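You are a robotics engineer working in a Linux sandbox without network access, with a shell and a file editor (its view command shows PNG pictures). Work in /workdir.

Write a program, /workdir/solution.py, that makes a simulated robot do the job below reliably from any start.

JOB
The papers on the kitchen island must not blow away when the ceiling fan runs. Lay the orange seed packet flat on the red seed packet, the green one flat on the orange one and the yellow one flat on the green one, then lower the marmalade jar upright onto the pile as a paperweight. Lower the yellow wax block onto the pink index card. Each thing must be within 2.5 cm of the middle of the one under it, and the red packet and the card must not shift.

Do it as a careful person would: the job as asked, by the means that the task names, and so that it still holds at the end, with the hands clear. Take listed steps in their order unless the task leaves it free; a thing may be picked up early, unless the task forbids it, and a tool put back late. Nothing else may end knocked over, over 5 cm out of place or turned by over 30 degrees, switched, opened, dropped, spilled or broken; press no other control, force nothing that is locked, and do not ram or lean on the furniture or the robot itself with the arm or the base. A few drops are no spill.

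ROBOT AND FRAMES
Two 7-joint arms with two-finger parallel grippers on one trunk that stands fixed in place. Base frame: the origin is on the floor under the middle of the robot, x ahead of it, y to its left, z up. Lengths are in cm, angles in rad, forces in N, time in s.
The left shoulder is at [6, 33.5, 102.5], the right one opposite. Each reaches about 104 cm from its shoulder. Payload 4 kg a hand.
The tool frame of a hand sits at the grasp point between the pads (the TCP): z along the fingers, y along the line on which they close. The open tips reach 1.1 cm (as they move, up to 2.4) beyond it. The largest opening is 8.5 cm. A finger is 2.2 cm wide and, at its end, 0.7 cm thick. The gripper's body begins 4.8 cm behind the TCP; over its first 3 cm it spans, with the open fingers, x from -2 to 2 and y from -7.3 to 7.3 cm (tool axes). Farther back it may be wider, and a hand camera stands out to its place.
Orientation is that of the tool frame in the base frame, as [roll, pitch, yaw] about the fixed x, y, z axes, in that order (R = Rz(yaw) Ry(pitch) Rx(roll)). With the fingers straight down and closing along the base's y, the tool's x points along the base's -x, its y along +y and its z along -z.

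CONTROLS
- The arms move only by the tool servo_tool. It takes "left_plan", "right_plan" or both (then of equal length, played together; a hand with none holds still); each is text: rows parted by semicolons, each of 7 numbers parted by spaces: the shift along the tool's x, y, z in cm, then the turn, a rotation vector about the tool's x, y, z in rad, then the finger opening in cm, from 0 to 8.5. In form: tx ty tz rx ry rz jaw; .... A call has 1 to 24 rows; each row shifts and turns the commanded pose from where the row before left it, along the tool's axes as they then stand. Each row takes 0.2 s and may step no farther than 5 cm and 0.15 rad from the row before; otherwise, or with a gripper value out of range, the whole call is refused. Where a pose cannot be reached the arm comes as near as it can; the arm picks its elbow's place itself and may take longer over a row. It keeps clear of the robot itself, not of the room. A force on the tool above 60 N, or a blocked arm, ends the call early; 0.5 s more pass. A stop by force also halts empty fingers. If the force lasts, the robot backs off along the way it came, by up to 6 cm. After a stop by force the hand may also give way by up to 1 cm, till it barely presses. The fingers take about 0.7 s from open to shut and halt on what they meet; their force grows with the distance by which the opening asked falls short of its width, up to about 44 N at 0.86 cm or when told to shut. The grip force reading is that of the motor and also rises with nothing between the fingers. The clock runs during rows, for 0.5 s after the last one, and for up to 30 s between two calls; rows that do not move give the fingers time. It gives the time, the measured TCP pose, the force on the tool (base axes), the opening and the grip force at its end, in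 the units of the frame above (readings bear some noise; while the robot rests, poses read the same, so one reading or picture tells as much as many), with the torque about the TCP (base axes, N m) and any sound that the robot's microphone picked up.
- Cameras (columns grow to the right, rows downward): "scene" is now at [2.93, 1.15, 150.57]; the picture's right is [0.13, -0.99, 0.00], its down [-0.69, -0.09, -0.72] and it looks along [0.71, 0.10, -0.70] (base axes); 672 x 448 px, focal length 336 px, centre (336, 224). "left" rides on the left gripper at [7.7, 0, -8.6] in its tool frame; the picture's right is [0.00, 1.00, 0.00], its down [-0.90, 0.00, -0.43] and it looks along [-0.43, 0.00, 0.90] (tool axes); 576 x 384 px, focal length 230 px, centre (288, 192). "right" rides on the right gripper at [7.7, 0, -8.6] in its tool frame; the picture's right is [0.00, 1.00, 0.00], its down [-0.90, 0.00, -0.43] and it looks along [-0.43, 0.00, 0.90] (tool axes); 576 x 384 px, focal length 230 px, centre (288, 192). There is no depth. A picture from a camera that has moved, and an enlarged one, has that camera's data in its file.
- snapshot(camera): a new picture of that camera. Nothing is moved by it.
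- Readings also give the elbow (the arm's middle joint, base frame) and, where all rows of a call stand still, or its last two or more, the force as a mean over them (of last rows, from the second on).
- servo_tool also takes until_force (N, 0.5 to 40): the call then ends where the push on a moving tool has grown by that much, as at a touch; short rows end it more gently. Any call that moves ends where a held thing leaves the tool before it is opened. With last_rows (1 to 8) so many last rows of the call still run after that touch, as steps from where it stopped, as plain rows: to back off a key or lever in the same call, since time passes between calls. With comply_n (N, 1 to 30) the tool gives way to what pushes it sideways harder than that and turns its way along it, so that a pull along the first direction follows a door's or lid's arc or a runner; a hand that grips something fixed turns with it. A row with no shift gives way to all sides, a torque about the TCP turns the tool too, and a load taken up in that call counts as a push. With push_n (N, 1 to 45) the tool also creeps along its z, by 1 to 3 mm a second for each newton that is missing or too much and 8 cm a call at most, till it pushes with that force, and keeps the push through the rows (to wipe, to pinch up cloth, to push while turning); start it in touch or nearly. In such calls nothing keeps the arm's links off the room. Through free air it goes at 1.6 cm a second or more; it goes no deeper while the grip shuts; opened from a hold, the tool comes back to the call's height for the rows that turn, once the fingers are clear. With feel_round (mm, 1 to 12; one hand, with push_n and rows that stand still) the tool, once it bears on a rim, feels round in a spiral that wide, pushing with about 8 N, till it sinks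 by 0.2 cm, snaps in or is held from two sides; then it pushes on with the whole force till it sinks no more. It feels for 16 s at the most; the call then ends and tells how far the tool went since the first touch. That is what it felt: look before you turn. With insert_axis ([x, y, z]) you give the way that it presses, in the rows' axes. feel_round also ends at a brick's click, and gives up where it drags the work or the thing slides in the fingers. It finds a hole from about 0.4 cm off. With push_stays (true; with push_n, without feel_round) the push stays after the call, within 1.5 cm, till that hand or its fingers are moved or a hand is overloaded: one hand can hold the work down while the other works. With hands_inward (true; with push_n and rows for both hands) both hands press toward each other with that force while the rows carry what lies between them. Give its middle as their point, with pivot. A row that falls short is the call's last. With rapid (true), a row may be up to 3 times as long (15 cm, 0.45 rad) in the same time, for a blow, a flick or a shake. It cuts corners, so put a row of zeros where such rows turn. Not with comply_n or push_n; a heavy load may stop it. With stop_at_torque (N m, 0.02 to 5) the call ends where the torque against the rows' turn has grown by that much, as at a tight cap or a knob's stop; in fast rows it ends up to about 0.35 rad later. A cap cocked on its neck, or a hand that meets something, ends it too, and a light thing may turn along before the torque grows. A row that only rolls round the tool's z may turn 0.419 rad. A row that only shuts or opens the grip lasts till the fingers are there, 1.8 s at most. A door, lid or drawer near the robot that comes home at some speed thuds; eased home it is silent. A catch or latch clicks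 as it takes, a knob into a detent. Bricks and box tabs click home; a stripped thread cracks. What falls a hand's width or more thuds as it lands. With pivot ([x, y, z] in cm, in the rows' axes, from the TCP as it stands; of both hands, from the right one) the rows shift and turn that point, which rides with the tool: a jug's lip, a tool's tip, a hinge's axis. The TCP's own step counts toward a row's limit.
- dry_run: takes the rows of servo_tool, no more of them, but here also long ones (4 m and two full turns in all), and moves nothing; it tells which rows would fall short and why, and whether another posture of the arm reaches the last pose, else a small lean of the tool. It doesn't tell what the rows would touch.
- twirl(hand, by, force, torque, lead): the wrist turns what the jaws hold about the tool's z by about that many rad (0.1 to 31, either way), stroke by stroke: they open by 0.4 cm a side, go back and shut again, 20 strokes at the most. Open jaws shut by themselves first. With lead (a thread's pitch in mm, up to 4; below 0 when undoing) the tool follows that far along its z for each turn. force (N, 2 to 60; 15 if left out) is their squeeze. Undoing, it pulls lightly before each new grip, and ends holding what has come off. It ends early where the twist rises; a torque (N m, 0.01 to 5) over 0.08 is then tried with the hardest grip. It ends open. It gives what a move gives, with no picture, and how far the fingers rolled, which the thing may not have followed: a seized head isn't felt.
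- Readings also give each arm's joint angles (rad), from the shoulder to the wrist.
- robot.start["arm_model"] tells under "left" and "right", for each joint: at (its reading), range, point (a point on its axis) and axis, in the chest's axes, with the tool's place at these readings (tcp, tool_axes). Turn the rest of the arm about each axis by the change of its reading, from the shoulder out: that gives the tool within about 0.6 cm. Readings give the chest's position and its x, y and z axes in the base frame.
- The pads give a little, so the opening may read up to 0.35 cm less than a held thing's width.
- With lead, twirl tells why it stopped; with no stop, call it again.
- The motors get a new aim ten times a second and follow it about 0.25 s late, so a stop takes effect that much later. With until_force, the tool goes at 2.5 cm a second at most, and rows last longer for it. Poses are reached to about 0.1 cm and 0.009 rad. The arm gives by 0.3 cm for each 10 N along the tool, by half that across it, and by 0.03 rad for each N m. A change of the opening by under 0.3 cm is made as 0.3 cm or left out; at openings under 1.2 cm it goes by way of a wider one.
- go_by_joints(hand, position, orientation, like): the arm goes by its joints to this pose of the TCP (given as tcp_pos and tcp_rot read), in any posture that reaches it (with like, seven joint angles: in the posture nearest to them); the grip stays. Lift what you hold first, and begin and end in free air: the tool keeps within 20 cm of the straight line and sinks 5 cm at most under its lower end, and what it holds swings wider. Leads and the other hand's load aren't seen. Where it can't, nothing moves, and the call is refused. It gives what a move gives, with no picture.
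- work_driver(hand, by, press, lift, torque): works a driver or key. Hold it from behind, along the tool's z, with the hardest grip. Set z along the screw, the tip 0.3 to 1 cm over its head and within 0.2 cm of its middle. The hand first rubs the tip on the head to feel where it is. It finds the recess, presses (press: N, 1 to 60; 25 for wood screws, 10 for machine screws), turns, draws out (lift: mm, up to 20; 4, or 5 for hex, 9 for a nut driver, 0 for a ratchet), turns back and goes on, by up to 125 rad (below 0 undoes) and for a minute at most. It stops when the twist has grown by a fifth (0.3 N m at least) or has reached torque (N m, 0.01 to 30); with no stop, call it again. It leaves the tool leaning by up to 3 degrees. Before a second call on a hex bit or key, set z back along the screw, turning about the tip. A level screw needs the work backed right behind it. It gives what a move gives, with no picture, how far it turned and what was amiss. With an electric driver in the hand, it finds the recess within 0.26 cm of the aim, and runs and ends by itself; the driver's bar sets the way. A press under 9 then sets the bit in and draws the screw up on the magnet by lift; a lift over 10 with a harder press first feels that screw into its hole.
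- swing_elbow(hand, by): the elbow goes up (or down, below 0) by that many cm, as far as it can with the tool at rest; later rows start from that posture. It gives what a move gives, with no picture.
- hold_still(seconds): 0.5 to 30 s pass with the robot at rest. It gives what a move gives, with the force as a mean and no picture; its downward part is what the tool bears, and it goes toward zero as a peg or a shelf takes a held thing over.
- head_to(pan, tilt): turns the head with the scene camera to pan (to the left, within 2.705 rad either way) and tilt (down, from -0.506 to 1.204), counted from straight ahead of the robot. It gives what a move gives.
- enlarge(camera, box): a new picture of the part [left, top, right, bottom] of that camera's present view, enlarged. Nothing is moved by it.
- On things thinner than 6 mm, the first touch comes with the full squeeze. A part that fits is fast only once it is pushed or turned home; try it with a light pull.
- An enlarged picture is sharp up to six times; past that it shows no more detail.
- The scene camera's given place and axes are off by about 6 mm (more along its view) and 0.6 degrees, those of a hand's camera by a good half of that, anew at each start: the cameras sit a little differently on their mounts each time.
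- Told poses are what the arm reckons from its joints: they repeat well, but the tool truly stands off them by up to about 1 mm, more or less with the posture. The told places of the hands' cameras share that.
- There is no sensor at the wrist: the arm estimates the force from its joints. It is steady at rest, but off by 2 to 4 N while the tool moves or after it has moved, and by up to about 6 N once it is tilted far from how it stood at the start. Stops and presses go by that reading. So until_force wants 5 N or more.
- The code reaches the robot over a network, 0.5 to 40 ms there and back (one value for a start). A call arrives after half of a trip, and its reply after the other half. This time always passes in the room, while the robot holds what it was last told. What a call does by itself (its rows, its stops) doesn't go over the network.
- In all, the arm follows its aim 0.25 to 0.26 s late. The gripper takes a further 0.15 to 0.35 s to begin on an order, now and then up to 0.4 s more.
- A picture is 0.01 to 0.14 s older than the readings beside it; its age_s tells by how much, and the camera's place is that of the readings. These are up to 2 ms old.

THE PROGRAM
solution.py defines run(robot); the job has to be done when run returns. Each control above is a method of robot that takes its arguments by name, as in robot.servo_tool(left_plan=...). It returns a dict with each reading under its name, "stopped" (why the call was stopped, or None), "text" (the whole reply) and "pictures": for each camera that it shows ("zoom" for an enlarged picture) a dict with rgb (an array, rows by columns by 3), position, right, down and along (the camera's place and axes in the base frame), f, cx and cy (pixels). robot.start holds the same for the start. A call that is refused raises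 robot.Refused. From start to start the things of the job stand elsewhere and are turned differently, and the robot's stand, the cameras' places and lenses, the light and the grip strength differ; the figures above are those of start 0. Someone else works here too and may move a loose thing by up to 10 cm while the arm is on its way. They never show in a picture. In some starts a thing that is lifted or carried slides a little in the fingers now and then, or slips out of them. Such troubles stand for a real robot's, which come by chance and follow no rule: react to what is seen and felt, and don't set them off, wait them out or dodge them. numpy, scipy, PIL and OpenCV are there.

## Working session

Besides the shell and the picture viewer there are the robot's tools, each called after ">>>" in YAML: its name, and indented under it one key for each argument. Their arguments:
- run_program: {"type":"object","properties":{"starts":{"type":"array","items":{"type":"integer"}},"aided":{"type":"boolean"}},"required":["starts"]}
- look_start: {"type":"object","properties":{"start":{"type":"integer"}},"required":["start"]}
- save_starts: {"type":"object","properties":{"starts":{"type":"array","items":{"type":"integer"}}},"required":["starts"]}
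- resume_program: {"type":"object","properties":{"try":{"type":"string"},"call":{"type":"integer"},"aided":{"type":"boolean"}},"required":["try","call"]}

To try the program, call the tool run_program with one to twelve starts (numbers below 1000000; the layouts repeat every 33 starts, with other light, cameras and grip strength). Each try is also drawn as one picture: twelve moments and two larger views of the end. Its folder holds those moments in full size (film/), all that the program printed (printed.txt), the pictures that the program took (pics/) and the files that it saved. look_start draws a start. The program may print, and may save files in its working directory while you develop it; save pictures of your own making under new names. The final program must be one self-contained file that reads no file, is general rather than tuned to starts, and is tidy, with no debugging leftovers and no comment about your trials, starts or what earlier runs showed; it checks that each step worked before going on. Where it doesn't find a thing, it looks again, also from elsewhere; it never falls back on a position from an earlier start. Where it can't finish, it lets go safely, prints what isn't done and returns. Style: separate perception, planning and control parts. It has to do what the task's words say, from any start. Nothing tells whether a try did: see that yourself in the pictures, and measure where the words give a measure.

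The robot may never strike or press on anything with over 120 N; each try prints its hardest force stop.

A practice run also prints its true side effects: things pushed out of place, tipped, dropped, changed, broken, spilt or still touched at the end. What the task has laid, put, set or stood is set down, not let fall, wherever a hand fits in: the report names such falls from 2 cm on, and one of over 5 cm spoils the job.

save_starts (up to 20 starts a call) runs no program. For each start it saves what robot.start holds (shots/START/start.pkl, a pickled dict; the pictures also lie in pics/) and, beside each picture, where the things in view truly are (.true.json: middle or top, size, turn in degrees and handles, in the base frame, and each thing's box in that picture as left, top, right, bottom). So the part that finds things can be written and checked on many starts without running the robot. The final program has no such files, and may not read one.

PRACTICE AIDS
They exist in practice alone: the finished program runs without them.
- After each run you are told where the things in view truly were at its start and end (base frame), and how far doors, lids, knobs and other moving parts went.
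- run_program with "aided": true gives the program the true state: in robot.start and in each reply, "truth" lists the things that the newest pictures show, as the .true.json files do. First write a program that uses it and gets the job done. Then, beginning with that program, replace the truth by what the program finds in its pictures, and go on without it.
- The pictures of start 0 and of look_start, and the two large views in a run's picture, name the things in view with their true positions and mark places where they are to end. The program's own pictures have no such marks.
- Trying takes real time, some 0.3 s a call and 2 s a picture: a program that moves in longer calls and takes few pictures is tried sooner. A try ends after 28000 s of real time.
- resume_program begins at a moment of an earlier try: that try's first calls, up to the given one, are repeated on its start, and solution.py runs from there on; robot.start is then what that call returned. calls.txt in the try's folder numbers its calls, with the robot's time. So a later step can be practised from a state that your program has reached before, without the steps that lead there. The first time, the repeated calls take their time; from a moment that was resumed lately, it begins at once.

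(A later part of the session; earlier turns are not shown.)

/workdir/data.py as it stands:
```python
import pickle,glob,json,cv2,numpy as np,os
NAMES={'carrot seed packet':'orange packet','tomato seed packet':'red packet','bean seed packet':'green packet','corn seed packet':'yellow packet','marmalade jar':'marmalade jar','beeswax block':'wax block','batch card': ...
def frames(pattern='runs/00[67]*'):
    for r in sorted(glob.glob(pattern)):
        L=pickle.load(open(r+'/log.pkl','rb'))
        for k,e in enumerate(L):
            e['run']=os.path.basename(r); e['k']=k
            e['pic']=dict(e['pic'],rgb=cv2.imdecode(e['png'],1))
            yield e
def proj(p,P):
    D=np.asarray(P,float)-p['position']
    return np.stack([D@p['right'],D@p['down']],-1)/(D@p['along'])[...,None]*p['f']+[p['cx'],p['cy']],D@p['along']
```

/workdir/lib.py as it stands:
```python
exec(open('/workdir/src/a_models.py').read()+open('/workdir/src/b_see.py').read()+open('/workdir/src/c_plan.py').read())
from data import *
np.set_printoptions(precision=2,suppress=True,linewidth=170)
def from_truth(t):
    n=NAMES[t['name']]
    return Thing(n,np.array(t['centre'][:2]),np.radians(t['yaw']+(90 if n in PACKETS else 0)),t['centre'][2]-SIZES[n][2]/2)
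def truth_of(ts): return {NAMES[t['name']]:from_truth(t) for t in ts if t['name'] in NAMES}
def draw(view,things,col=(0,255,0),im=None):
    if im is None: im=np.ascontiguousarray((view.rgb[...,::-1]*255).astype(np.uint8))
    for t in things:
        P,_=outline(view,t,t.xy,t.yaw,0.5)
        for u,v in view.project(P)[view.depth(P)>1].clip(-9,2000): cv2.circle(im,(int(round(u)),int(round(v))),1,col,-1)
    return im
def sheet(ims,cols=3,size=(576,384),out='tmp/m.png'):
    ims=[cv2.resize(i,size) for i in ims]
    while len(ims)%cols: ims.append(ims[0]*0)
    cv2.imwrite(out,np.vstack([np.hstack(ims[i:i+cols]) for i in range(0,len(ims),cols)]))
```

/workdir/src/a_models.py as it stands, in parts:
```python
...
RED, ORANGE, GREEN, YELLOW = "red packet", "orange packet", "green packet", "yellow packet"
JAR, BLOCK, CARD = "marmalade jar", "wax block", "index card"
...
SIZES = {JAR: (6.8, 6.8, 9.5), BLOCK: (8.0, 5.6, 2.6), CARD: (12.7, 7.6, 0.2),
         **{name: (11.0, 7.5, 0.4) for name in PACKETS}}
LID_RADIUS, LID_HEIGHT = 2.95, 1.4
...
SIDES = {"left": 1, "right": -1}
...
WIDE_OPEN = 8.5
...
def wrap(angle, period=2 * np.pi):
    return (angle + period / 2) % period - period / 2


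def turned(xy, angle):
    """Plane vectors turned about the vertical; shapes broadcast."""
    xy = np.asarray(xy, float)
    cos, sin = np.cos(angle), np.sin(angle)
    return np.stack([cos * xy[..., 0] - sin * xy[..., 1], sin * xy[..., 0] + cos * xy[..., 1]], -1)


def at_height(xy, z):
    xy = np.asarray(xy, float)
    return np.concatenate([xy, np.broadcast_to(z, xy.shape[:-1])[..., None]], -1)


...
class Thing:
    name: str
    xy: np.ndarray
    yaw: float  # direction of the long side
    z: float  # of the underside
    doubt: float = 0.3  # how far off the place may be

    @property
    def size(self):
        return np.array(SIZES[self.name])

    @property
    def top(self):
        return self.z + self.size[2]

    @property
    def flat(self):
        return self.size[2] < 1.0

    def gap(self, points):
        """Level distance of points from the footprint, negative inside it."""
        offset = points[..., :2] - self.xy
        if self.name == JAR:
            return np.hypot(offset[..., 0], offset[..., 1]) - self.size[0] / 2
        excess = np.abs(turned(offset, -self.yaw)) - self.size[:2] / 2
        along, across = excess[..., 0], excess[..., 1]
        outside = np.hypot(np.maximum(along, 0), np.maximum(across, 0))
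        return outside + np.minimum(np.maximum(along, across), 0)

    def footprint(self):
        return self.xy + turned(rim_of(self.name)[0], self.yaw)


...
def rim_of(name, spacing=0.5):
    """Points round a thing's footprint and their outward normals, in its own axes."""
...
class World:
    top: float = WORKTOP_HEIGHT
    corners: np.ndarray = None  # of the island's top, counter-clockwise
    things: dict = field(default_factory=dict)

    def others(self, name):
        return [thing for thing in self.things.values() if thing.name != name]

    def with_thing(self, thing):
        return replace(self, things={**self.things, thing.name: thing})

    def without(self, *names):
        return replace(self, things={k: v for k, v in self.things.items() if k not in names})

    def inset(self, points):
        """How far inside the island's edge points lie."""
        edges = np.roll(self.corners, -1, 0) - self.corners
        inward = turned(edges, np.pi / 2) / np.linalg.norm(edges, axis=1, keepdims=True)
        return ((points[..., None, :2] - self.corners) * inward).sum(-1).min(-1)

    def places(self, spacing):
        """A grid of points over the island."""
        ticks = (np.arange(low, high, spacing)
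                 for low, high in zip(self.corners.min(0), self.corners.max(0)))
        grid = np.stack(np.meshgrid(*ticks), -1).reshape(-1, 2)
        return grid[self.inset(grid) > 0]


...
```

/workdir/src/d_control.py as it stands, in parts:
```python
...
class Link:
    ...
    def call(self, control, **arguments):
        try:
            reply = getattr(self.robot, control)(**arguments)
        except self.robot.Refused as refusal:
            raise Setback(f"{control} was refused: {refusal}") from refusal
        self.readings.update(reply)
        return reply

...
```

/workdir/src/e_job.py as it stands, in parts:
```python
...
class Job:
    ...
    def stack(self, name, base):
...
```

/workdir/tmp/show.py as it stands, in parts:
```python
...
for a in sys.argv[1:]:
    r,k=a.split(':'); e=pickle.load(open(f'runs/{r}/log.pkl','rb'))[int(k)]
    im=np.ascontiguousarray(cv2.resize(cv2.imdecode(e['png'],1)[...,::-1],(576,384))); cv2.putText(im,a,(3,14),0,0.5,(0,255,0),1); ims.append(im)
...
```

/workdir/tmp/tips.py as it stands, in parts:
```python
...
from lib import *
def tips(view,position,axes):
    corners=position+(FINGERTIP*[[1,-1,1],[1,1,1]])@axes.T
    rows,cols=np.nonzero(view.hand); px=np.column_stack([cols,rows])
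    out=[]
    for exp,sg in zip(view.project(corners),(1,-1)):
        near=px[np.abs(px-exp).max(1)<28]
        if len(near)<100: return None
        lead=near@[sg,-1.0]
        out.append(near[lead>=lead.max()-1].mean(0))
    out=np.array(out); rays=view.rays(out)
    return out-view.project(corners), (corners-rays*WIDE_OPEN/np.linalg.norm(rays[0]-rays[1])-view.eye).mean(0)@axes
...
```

View /workdir/tmp/m.png

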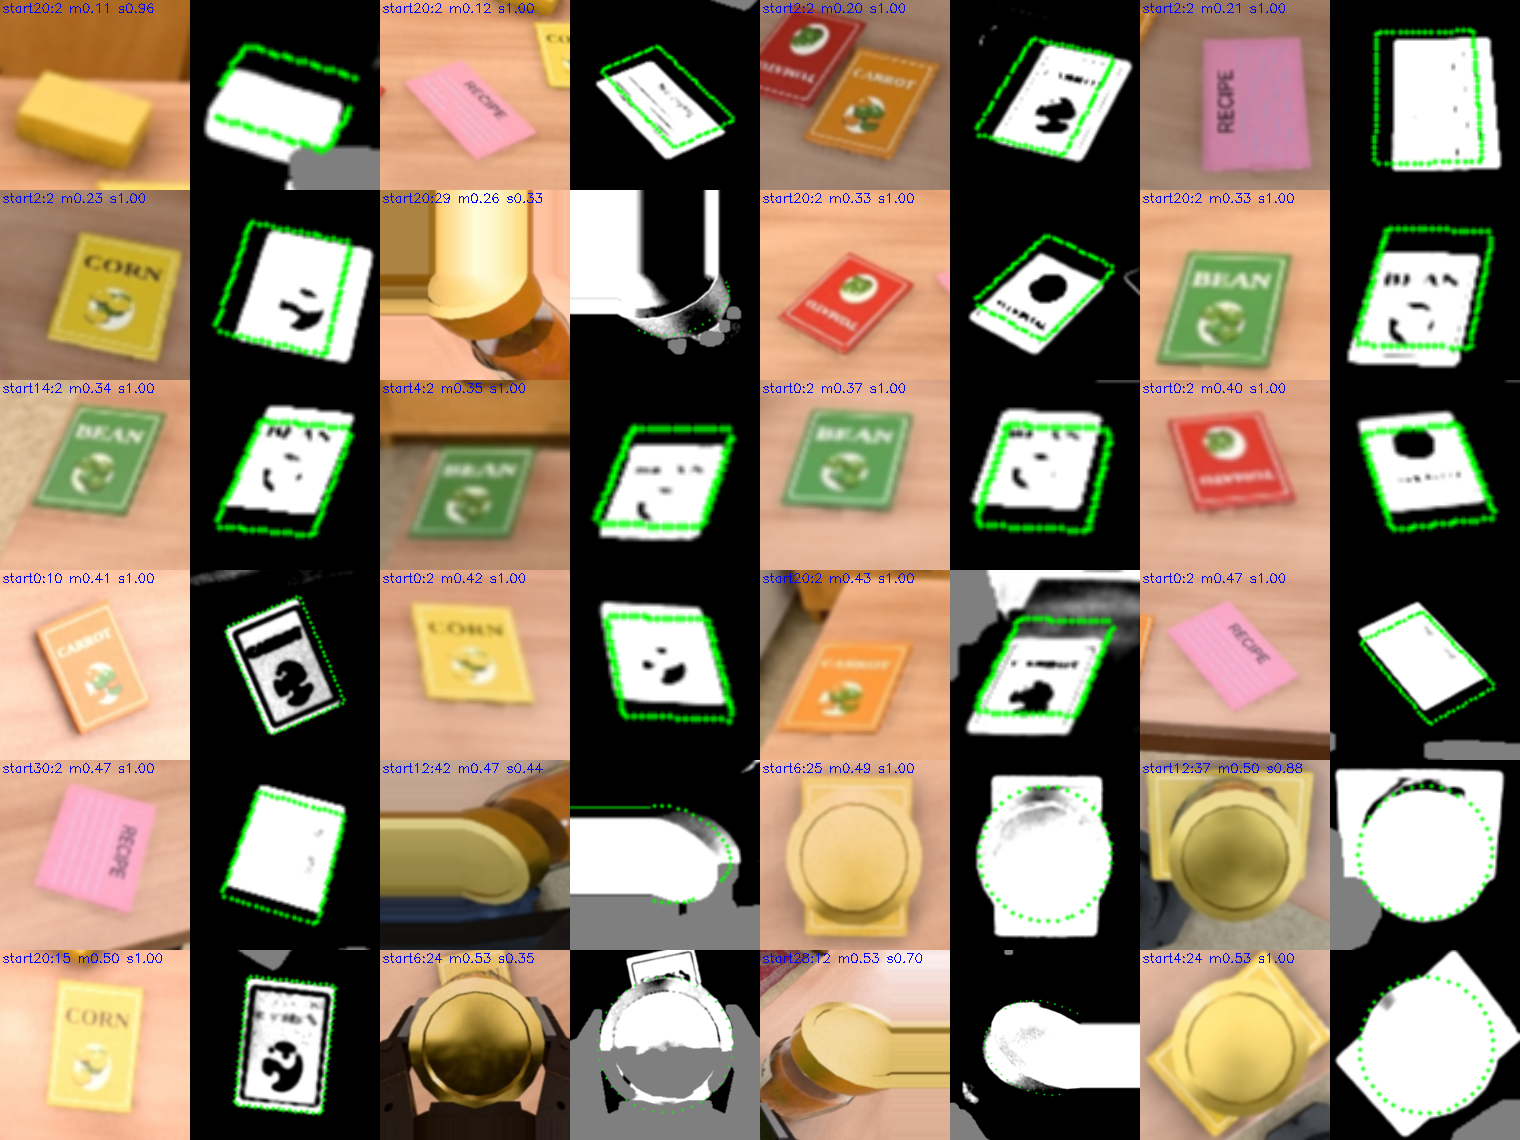

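```bash
cd /workdir; cat > src/b_see.py <<'E'


# ======================================================================================
# Perception
# ======================================================================================

WOOD = np.array([0.80, 0.64, 0.54])  # pictures are balanced so that the island has this colour
# Middle hue and its spread in degrees, least saturation and least chroma, after balancing.
PAINTS = {RED: (4, 9, 0.28, 0.22), ORANGE: (29, 8, 0.39, 0.33), GREEN: (115, 45, 0.14, 0.07),
          CARD: (-28, 20, 0.14, 0.14), **dict.fromkeys((YELLOW, BLOCK, JAR), (49, 13, 0.28, 0.24))}
FINGERTIP = np.array([0.8, WIDE_OPEN / 2, 0.95])  # its corner in a hand's picture, tool frame
HAND_DOUBT, HEAD_DOUBT = 0.006, 0.01  # error of a camera's sightings per cm of distance
SEARCH_RADIUS = 14.0


def ramp(value, middle, half_width):
    return np.clip(0.5 + (value - middle) / (2 * half_width), 0, 1)


def disc(radius):
    return cv2.getStructuringElement(cv2.MORPH_ELLIPSE, (2 * radius + 1,) * 2)


def hue_saturation_value(rgb):
    return cv2.split(cv2.cvtColor(rgb.astype(np.float32), cv2.COLOR_RGB2HSV))


def wood_like(rgb):
    hue, saturation, value = hue_saturation_value(rgb)
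    return (np.abs(hue - 22) < 11) & (np.abs(saturation - 0.37) < 0.19) & (value > 0.3)


class Camera:
    """The geometry of one picture."""

    def __init__(self, picture):
        self.eye = np.array(picture["position"], float)
        self.axes = np.array([picture[axis] for axis in ("right", "down", "along")], float)
        self.focal, self.centre = picture["f"], np.array([picture["cx"], picture["cy"]]) - 0.5
        self.shape = picture["rgb"].shape[:2]
        self.pixels = np.stack(np.meshgrid(np.arange(self.shape[1]), np.arange(self.shape[0])), -1)

    def depth(self, points):
        return (points - self.eye) @ self.axes[2]

    def project(self, points):
        local = (points - self.eye) @ self.axes.T
        return self.centre + self.focal * local[..., :2] / np.maximum(local[..., 2:], 1e-3)

    def rays(self, pixels):
        return at_height((pixels - self.centre) / self.focal, 1.0) @ self.axes

    def on_level(self, pixels, z):
        rays = self.rays(pixels)
        return (self.eye + rays * (z - self.eye[2]) / np.minimum(rays[..., 2:], -1e-3))[..., :2]

    def sample(self, image, points):
        """An image's values where points show; NaN outside the picture."""
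        columns, rows = np.moveaxis(self.project(points), -1, 0)
        return ndimage.map_coordinates(image, [rows, columns], order=1, cval=np.nan)

    def silhouette(self, thing):
        rim = thing.footprint()
        points = np.vstack([at_height(rim, z) for z in np.linspace(thing.z, thing.top, 6)])
        pixels = self.project(points[self.depth(points) > 1.0])
        mask = np.zeros(self.shape, np.uint8)
        if len(pixels) > 2:
            cv2.fillConvexPoly(mask, cv2.convexHull(pixels.round().astype(np.int32)), 1)
        return cv2.dilate(mask, disc(3)) > 0


class View(Camera):
    """A picture with its colours balanced on the island's wood."""

    def __init__(self, picture, world, doubt):
        super().__init__(picture)
        self.doubt = doubt
        rgb = cv2.GaussianBlur(picture["rgb"].astype(np.float32) / 255, (0, 0), 0.7)
        inside = world.inset(self.on_level(self.pixels[::4, ::4], world.top)) > 2.0
        wood = rgb[::4, ::4][inside & wood_like(rgb[::4, ::4])]
        if len(wood) > 100:
            rgb *= WOOD / np.median(wood, 0)
        self.hue, self.saturation, self.value = hue_saturation_value(rgb)
        drab = (self.value < 0.3) | ((self.saturation < 0.12) & (self.value < 0.8))
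        drab = cv2.morphologyEx(drab.astype(np.uint8), cv2.MORPH_CLOSE, disc(2))
        self.hand = cv2.morphologyEx(drab, cv2.MORPH_OPEN, np.ones((7, 7), np.uint8))
        self.shade = np.where(cv2.dilate(self.hand, disc(3)), np.nan, rgb.mean(2) + 0.05)

    def evidence(self, name, others):
        """How much each pixel has a thing's colour, from 0 to 1; NaN where it cannot be told."""
        hue, spread, saturation, chroma = PAINTS[name]
        paint = np.minimum.reduce([ramp(-np.abs(wrap(self.hue - hue, 360)), -spread, 2.5),
                                   ramp(self.saturation, saturation, 0.04),
                                   ramp(self.saturation * self.value, chroma, 0.04)])
        paint = cv2.morphologyEx(paint, cv2.MORPH_CLOSE, disc(3))  # fills the printed lines
        paint[cv2.dilate(self.hand, disc(2)) > 0] = np.nan
        for other in others:
            paint[self.silhouette(other)] = np.nan
        return paint


def find_island(picture, top):
    """The corners of the island's top: the region of reddish tan that best fills a rectangle."""
    camera = Camera(picture)
    ground = camera.on_level(camera.pixels, top)
    areas = camera.depth(at_height(ground, top)) ** 3 / camera.focal ** 2 / (camera.eye[2] - top)
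    rgb = cv2.GaussianBlur(picture["rgb"].astype(np.float32) / 255, (0, 0), 1.2)
    redness = np.log((rgb[..., 0] + 0.01) / (rgb[..., 1] + 0.01))
    tan = wood_like(rgb) & (np.linalg.norm(ground, axis=-1) < 130.0)
    best, best_score = None, 0.0
    for least in np.arange(0.12, 0.34, 0.02):
        mask = cv2.morphologyEx((tan & (redness > least)).astype(np.uint8), cv2.MORPH_OPEN, disc(2))
        labels, count = ndimage.label(mask)
        for label, area in enumerate(ndimage.sum(areas, labels, range(1, count + 1)), 1):
            if area > 1500.0:
                frame = cv2.minAreaRect(ground[labels == label].astype(np.float32))
                score = area - 0.6 * np.prod(frame[1])
                if score > best_score:
                    best, best_score = cv2.boxPoints(frame).astype(float), score
    return best


def mount_error(view, tcp, axes):
    """How far a hand's camera sits from its told place, in tool axes, going by the open fingertips.

    None where a fingertip does not stand out from what lies behind it.
    """
    corners = tcp + FINGERTIP * [[1, -1, 1], [1, 1, 1]] @ axes.T
    hand, window, tips = view.pixels[view.hand > 0], 0.12 * view.focal, []
    for expected, inward in zip(view.project(corners), (1, -1)):
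        near = hand[np.abs(hand - expected).max(1) < window]
        if len(near) == 0:
            return None
        lead = near @ [inward, -1]
        tips.append(near[lead >= lead.max() - 1].mean(0))
        if np.abs(tips[-1] - expected).max() > 0.75 * window:
            return None
    if abs(tips[0][1] - tips[1][1]) > 3.0:
        return None
    rays = view.rays(np.array(tips))
    eye = (corners - rays * WIDE_OPEN / np.linalg.norm(rays[0] - rays[1])).mean(0)
    return (eye - view.eye) @ axes


@dataclass
class Sighting:
    thing: Thing
    shown: float  # share of the outline that is in plain view
    match: float  # share of that which the picture bears out

    def meets(self, shown, match):
        return self.shown > shown and self.match > match

    @property
    def merit(self):
        return self.match + 0.3 * self.shown


def outline(camera, thing, xy, yaw, spacing):
    """Points and normals round a thing, or the jar's lid, as a camera sees it at one or many poses."""
    rim, normals = rim_of(thing.name, spacing)
    low = thing.z
    if thing.name == JAR:
        rim, low = normals * LID_RADIUS, thing.top - LID_HEIGHT
    yaw = np.asarray(yaw)[..., None]
    rim, normals = xy[..., None, :] + turned(rim, yaw), turned(normals, yaw)
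    near_side = ((camera.eye[:2] - rim) * normals).sum(-1) > 0
    return at_height(rim, np.where(near_side, low, thing.top)), at_height(normals, 0.0)


def find_edges(view, evidence, points, normals, reach):
    """For each normal: how far along it the colour ends (or NaN), and whether it is in plain view."""
    steps = np.linspace(-reach, reach, 25)
    profiles = view.sample(evidence, points[:, None] + steps[:, None] * normals[:, None])
    known = np.isfinite(profiles)
    last = np.argmax(np.cumsum(np.where(known, profiles - 0.5, 0), 1), 1).clip(0, len(steps) - 2)
    inner, outer = (profiles[np.arange(len(points)), k] for k in (last, last + 1))
    share = (inner - 0.5) / np.where((inner > 0.5) & (outer <= 0.5), inner - outer, np.nan)
    return steps[last] + share * (steps[1] - steps[0]), known[:, 6:19].all(1)


def likeness(view, evidence, thing):
    """How well a thing's top looks the part: its colour, and print on a packet but not on wax."""
    def on_top(image, points):
        return view.sample(image, at_height(thing.xy + turned(points, thing.yaw), thing.top))

    rim, normals = rim_of(thing.name, 1.0)
    border = on_top(evidence, normals * (LID_RADIUS - 0.5) if thing.name == JAR
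                    else rim * (1 - 2.0 / thing.size[:2]))
    score = min(np.nanmean(border) / 0.85, 1.0) if np.isfinite(border).any() else 1.0
    middle = np.meshgrid(*(np.arange(-0.28 * side, 0.29 * side, 0.4) for side in thing.size[:2]))
    shades = on_top(view.shade + 0 * evidence, np.stack(middle, -1))
    changes = np.abs(np.diff(shades, axis=0)) / shades[1:]
    if thing.name in (YELLOW, BLOCK) and np.isfinite(changes).mean() > 0.5:
        printed = ramp(np.nanmean(changes), 0.028, 0.014)
        score *= 1 - 0.3 * (printed if thing.name == BLOCK else 1 - printed) ** 2
    return score


def fit(view, evidence, guess):
    """Draw a thing's outline onto the nearby edges of its colour."""
    thing, swell = replace(guess), 0.0
    sight = at_height(thing.xy, thing.top) - view.eye
    tolerance = 0.15 + 1.5 * np.linalg.norm(sight) / view.focal
    stiffness = np.diag([0.3, 0.3, 5.0, 8.0])
    for reach in (1.5, 1.5, 1.1, 0.8, 0.8, 0.8):
        points, normals = outline(view, thing, thing.xy, thing.yaw, 0.5)
        misses, shown = find_edges(view, evidence, points + swell * normals, normals, reach)
        levers = (turned(points[:, :2] - thing.xy, np.pi / 2) * normals[:, :2]).sum(1)
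        found = np.isfinite(misses)
        slopes = np.column_stack([normals[:, :2], levers, np.ones(len(levers))])[found]
        step = np.zeros(4)
        for scale in np.array([2.0, 1.0, 0.5, 0.5]) * tolerance * reach:
            weighted = slopes.T / (1 + ((misses[found] - slopes @ step) / scale) ** 2)
            step = np.linalg.solve(weighted @ slopes + stiffness,
                                   weighted @ misses[found] - stiffness[3] * swell)
        thing.xy, thing.yaw = thing.xy + step[:2], thing.yaw + step[2]
        swell = np.clip(swell + step[3], -tolerance, tolerance)
    match = (np.abs(misses[shown]) < tolerance).sum() / max(shown.sum(), 1)
    thing.doubt = view.doubt * (sight @ sight) / -sight[2] / max(shown.mean() * match, 0.1)
    return Sighting(thing, shown.mean(), match * likeness(view, evidence, thing))


def search(view, evidence, guess, places):
    """Sightings of a thing at the few places that suit it best."""
    nearby = turned([1.8, 0], np.arange(6) * np.pi / 3)
    painted = np.nan_to_num(view.sample(evidence, at_height(places[:, None] + nearby, guess.top)))
    places = places[painted.mean(1) > 0.2]
    yaws = [0.0] if guess.name == JAR else np.radians(np.arange(0, 180, 12))
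    xy, yaw = np.repeat(places, len(yaws), 0), np.tile(yaws, len(places))
    points, normals = outline(view, guess, xy, yaw, 1.4)
    inner, outer = (np.nan_to_num(view.sample(evidence, points + side * normals) - 0.5).mean(1)
                    for side in (-1.0, 0.8))
    scores, sightings = inner - outer, []
    while len(sightings) < 4 and scores.max(initial=0) > 0.25:
        best = np.argmax(scores)
        sightings.append(fit(view, evidence, replace(guess, xy=xy[best], yaw=yaw[best])))
        scores[np.linalg.norm(xy - xy[best], axis=1) < 3.0] = 0
    return sightings


def obstructions(thing, world):
    """The things that may hide a thing or be mistaken for it."""
    return [other for other in world.others(thing.name) if not other.lost
            and (other.top > thing.top + 0.25 or PAINTS[other.name] == PAINTS[thing.name])]


def note(world, sighting):
    """Take a sighting over, unless the thing's place is known better and it has not moved."""
    new, old = sighting.thing, world.things.get(sighting.thing.name)
    if old is None or new.doubt < max(old.doubt, 0.45) \
            or np.linalg.norm(new.xy - old.xy) > 2.5 * new.doubt:
        world.things[new.name] = new


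def follow_things(world, view):
    """Check each thing at its known place, top down. Returns the names of those found there."""
    seen = set()
    for thing in sorted(world.things.values(), key=lambda thing: -thing.top):
        if thing.top < view.eye[2] - 4.0:
            sighting = fit(view, view.evidence(thing.name, obstructions(thing, world)), thing)
            if sighting.meets(0.3, 0.8):
                note(world, sighting)
                seen.add(thing.name)
            elif sighting.shown > 0.5 and sighting.match < 0.3:
                world.things[thing.name] = replace(thing, doubt=np.inf)
    return seen


def find_things(world, view, names):
    """Search for things, taking the clearest first. Returns the names of those found."""
    def sightings(name):
        thing = world.things.get(name) or Thing(name, np.zeros(2), 0.0, world.top, np.inf)
        if thing.top > view.eye[2] - 4.0:
            return
        places = world.places(0.8)
        if not thing.lost:
            places = places[np.linalg.norm(places - thing.xy, axis=1) < SEARCH_RADIUS]
        for sighting in search(view, view.evidence(name, obstructions(thing, world)), thing, places):
            stayed = np.linalg.norm(sighting.thing.xy - thing.xy) < 2.5
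            if sighting.meets(0.45, 0.62 if stayed or thing.lost else 0.8):
                yield sighting

    found = set()
    while True:
        options = [sighting for name in sorted(names - found) for sighting in sightings(name)]
        if not options:
            return found
        best = max(options, key=lambda sighting: sighting.merit)
        note(world, best)
        found.add(best.thing.name)


class Eyes:
    """Keeps the world up to date from the cameras."""

    def __init__(self, link, world):
        self.link, self.world = link, world
        self.mount_errors = {side: [] for side in SIDES}

    def take_in(self, view, held=None):
        seen = follow_things(self.world, view)
        seen |= find_things(self.world, view, set(SIZES) - seen)
        self.world.settle(held)
        return seen

    def look(self, arm, held=None):
        """Look with a hand's camera. Returns the names of the things seen."""
        view = View(self.link.picture(arm.side), self.world, HAND_DOUBT)
        tcp, axes = arm.measured_frame()
        errors = self.mount_errors[arm.side]
        error = mount_error(view, tcp, axes) if arm.opening == WIDE_OPEN else None
        if error is not None:
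            errors.append(error)
        if errors:
            view.eye += axes @ np.median(errors, 0)
        return self.take_in(view, held)

    def map_island(self):
        """Find the island and turn the head to it. Returns whether it was found."""
        for pan in (0.0, 0.6, -0.6):
            self.link.call("head_to", pan=pan, tilt=0.8)
            picture = self.link.picture("scene")
            corners = find_island(picture, self.world.top)
            if corners is not None:
                sight = at_height(corners.mean(0), self.world.top) - picture["position"]
                self.link.call("head_to", pan=float(np.arctan2(sight[1], sight[0])),
                               tilt=float(np.arctan2(-sight[2], np.hypot(*sight[:2]))))
                centred = find_island(self.link.picture("scene"), self.world.top)
                self.world.corners = corners if centred is None else centred
                return True
        return False

    def survey(self):
        """Look over the island with the head's camera. Returns the names of the things seen."""
        camera = Camera(self.link.picture("scene"))
        pixels = camera.project(np.vstack([at_height(self.world.corners, self.world.top + rise)
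                                           for rise in (-4.0, 12.0)]))
        box = np.clip([pixels.min(0), pixels.max(0)], 0, camera.shape[::-1]).ravel()
        return self.take_in(View(self.link.picture("scene", box), self.world, HEAD_DOUBT))
E
python3 - <<'E'
s=open('/workdir/src/a_models.py').read()
s=s.replace("    doubt: float = 0.3  # how far off the place may be\n","    doubt: float = 0.5  # how far off the place may be; infinite once the thing was missed there\n")
s=s.replace('''    def gap(self, points):''','''    @property
    def lost(self):
        return np.isinf(self.doubt)

    def gap(self, points):''')
s=s.replace('''    def footprint(self):
        return self.xy + turned(rim_of(self.name)[0], self.yaw)
''','''    def footprint(self, inset=0.0):
        return self.xy + turned(rim_of(self.name)[0] * (1 - 2 * inset / self.size[:2]), self.yaw)
''')
s=s.replace("    things: dict = field(default_factory=dict)\n","    things: dict = field(default_factory=dict)  # by name; what was laid down last comes last\n")
s=s.replace('''    def with_thing(self, thing):
        return replace(self, things={**self.things, thing.name: thing})

''','''    def level_under(self, thing):
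        """The height on which a thing would come to lie."""
        return max((other.top for other in self.others(thing.name) if other.flat and not other.lost
                    and other.gap(thing.footprint(0.6)).min() < 0), default=self.top)

    def lay(self, thing):
        self.things.pop(thing.name, None)
        self.things[thing.name] = replace(thing, z=self.level_under(thing))

    def settle(self, held=None):
        """Let each thing but the held one rest on what lay there before it."""
        resting = replace(self, things={})
        for thing in self.others(held):
            resting.lay(thing)
        self.things.update(resting.things)

''')
open('/workdir/src/a_models.py','w').write(s)
E
cat > tmp/ev2.py <<'E'
# replay logged pictures through the whole perception, with the job's bookkeeping imitated
import sys; sys.path.insert(0,'.')
from lib import *
import time
class L:
    def picture(s,cam,box=None): return s.e['pic']
class A:
    def measured_frame(s): return s.f
bad=[];errs={};tt=[]
for e in frames(sys.argv[1] if len(sys.argv)>1 else 'runs/00[67]*'):
    if e['k']==0: w=World(); link=L(); eyes=Eyes(link,w); last=None
    link.e=e; s=e['cam']; T=truth_of(e['read']['truth'])
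    if e['k']==1: w.corners=find_island(e['pic'],88.)
    if s=='scene' and e['box'] is None: continue
    held=next((l['name'] for l in e['loads'].values()),None)
    if last and held!=last:
        b=e['world']['things'][last]; w.lay(Thing(last,b['xy'],b['yaw'],88.,1.0))
    if held:
        b=e['world']['things'][held]; w.things[held]=Thing(held,b['xy'],b['yaw'],b['z']-e['world']['top']+88)
    last=held; t0=time.time()
    if s=='scene': seen=eyes.take_in(View(e['pic'],w,HEAD_DOUBT))
    else:
        a=A(); a.side=s; a.opening=e['opening'][s]; a.f=(np.array(e['read'][s+'_tcp_pos']),Rotation.from_euler('xyz',e['read'][s+'_tcp_rot']).as_matrix())
        seen=eyes.look(a,held)
    tt.append(time.time()-t0)
    msg=[]
    for n in SIZES:
        if n not in w.things: msg.append('unknown '+n); continue
        t=w.things[n]
        if t.lost: msg.append('lost '+n); continue
        if n in T:
            d=np.linalg.norm(t.xy-T[n].xy)
            if d>max(0.5,2.2*t.doubt) or abs(t.z-T[n].z)>.6: msg.append('%s off %.1f dz %.1f doubt %.1f %s'%(n,d,t.z-T[n].z,t.doubt,'seen' if n in seen else ''))
    if s!='scene':
        tgt=held or min(T,key=lambda n:np.linalg.norm(T[n].xy-e['pose'][s][:2])-T[n].top)
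        if tgt not in seen and np.linalg.norm(T[tgt].xy-e['pose'][s][:2])<10: msg.append('UNSEEN '+tgt+(' held' if held else ''))
    if msg: print('%s:%d'%(e['run'],e['k']),s[0],'; '.join(msg))
print(np.percentile(tt,[50,90,100]))
E
python3 tmp/ev2.py
```

```text
006_start0:23 l UNSEEN marmalade jar held
006_start0:32 s lost marmalade jar; lost red packet; lost orange packet; lost green packet; lost yellow packet
006_start30:27 r UNSEEN marmalade jar held
006_start30:28 r UNSEEN marmalade jar held
006_start30:29 r UNSEEN marmalade jar
007_start1:24 l UNSEEN marmalade jar
007_start11:23 l UNSEEN marmalade jar held
007_start12:30 r UNSEEN marmalade jar held
007_start12:34 r UNSEEN marmalade jar held
007_start12:35 r marmalade jar off 0.1 dz 3.5 doubt 0.5 ; red packet off 7.0 dz 0.0 doubt 0.4 ; orange packet off 6.9 dz 0.0 doubt 0.2 ; green packet off 6.9 dz 0.0 doubt 0.3 ; yellow packet off 7.1 dz 0.0 doubt 0.2 ; UNSEEN marmalade jar held
007_start12:36 r lost red packet; lost orange packet; lost green packet; lost yellow packet
007_start12:37 r marmalade jar off 0.0 dz -1.5 doubt 1.0 ; lost red packet; lost orange packet; lost green packet; lost yellow packet; UNSEEN marmalade jar
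007_start12:38 r marmalade jar off 0.0 dz -1.5 doubt 1.0 ; lost red packet; lost orange packet; lost green packet; lost yellow packet
007_start12:39 r marmalade jar off 0.0 dz -1.5 doubt 1.0 ; lost red packet; lost orange packet; lost green packet; lost yellow packet
007_start12:40 r marmalade jar off 0.0 dz -1.5 doubt 1.0 ; lost red packet; lost orange packet; lost green packet; lost yellow packet
007_start12:41 r marmalade jar off 0.0 dz -1.5 doubt 1.0 ; wax block off 0.1 dz 0.6 doubt 0.5 ; lost red packet; lost orange packet; lost green packet; lost yellow packet; UNSEEN wax block held
007_start12:42 r marmalade jar off 0.0 dz -1.5 doubt 1.0 ; lost red packet; lost orange packet; lost green packet; lost yellow packet
007_start12:45 s marmalade jar off 2.0 dz -1.5 doubt 0.9 seen; lost red packet; lost orange packet; lost green packet; lost yellow packet
007_start14:23 l UNSEEN marmalade jar held
007_start14:24 l UNSEEN marmalade jar held
007_start2:24 l UNSEEN marmalade jar held
007_start2:25 l UNSEEN marmalade jar
007_start20:16 r lost yellow packet; UNSEEN yellow packet
007_start20:24 l UNSEEN marmalade jar held
007_start25:24 l UNSEEN marmalade jar held
007_start28:19 l UNSEEN marmalade jar
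007_start28:31 l UNSEEN marmalade jar held
007_start28:32 l UNSEEN marmalade jar
007_start3:22 l UNSEEN marmalade jar held
007_start3:23 l UNSEEN marmalade jar held
007_start4:5 l red packet off 1.2 dz 0.0 doubt 0.3 seen; orange packet off 0.6 dz 0.0 doubt 0.2 seen; yellow packet off 1.3 dz 0.0 doubt 0.4 seen
007_start4:6 l red packet off 1.2 dz 0.0 doubt 0.3 ; yellow packet off 1.3 dz 0.0 doubt 0.4 
007_start4:7 l red packet off 1.2 dz 0.0 doubt 0.3 ; yellow packet off 1.3 dz 0.0 doubt 0.4 
007_start4:8 l red packet off 1.2 dz 0.0 doubt 0.3 
007_start4:9 l red packet off 1.2 dz 0.0 doubt 0.3 
007_start4:10 l red packet off 1.2 dz 0.0 doubt 0.3 
007_start4:11 l red packet off 1.2 dz 0.0 doubt 0.3 
007_start4:12 l red packet off 1.2 dz 0.0 doubt 0.3 
007_start4:13 l red packet off 1.2 dz 0.0 doubt 0.3 
007_start4:14 l red packet off 1.2 dz 0.0 doubt 0.3 
007_start4:15 l red packet off 1.2 dz 0.0 doubt 0.3 
007_start4:16 l red packet off 1.2 dz 0.0 doubt 0.3 
007_start4:17 l red packet off 1.2 dz 0.0 doubt 0.3 
007_start4:18 l red packet off 1.2 dz 0.0 doubt 0.3 
007_start4:19 l red packet off 1.2 dz 0.0 doubt 0.3 
007_start4:20 l red packet off 1.2 dz 0.0 doubt 0.3 
007_start4:21 l red packet off 1.2 dz 0.0 doubt 0.3 
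007_start4:22 l red packet off 1.2 dz 0.0 doubt 0.3 
007_start4:23 l red packet off 1.2 dz 0.0 doubt 0.3 ; UNSEEN marmalade jar held
007_start4:24 l red packet off 1.2 dz 0.0 doubt 0.3 ; UNSEEN marmalade jar
007_start4:25 r red packet off 1.2 dz 0.0 doubt 0.3 
007_start4:26 r red packet off 1.2 dz 0.0 doubt 0.3 
007_start4:27 r red packet off 1.2 dz 0.0 doubt 0.3 
007_start4:28 r red packet off 1.2 dz 0.0 doubt 0.3 
007_start4:29 r red packet off 1.2 dz 0.0 doubt 0.3 
007_start4:32 s red packet off 1.2 dz 0.0 doubt 0.3 
007_start6:23 l UNSEEN marmalade jar held
007_start6:24 l UNSEEN marmalade jar held
007_start6:25 l UNSEEN marmalade jar
007_start9:24 l UNSEEN marmalade jar held
007_start9:25 l UNSEEN marmalade jar
[0.09 0.12 1.18]
```

```bash
cd /workdir; cat > tmp/vis.py <<'E'
import sys; sys.path.insert(0,'.')
from lib import *
ims=[]
for a in sys.argv[1:]:
    r,k,n=a.split(':'); n=[x for x in SIZES if x.startswith(n)][0]
    L=pickle.load(open(f'runs/{r}/log.pkl','rb')); e=L[int(k)]; dec=lambda e:dict(e['pic'],rgb=cv2.imdecode(e['png'],1))
    w=World(e['world']['top'],e['world']['corners'],{m:Thing(m,b['xy'],b['yaw'],b['z']) for m,b in e['world']['things'].items()})
    v=View(dec(e),w,.006); t=w.things.get(n) or Thing(n,np.zeros(2),0,88.); ev=v.evidence(n,obstructions(t,w)); S=fit(v,ev,t)
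    print(a,S, 'likeness',likeness(v,ev,S.thing),[(s.thing.xy,round(s.shown,2),round(s.match,2)) for s in search(v,ev,t,w.places(.8))])
    im=np.ascontiguousarray(dec(e)['rgb'][...,::-1]); ims+=[im,draw(v,[S.thing],(0,0,255),draw(v,[t],im=np.repeat((np.nan_to_num(ev,nan=.5)*255).astype(np.uint8)[...,None],3,2)))]
sheet(ims,2 if len(ims)<6 else 4,(576,384) if len(ims)<6 else (420,280))
E
python3 tmp/vis.py 007_start20:16:yel 007_start28:19:mar
```

```text
007_start20:16:yel Sighting(thing=Thing(name='yellow packet', xy=array([ 77.16, -26.72]), yaw=np.float64(0.0522355029523363), z=np.float64(88.00493886390356), doubt=np.float64(0.9327097638612144)), shown=np.float64(0.7297297297297297), match=np.float64(0.017199862334463332)) likeness 0.30959752 [(array([ 72.87, -31.12]), np.float64(0.45), np.float64(0.91)), (array([ 77.2 , -31.11]), np.float64(0.76), np.float64(0.21))]
007_start28:19:mar Sighting(thing=Thing(name='marmalade jar', xy=array([85.81, 32.69]), yaw=np.float64(1.640609496874669), z=np.float64(88.02493886390356), doubt=np.float64(0.8451737221317025)), shown=np.float64(0.3953488372093023), match=np.float64(0.35294117647058826)) likeness 1.0 [(array([85.72, 32.84]), np.float64(0.4), np.float64(0.41))]
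```

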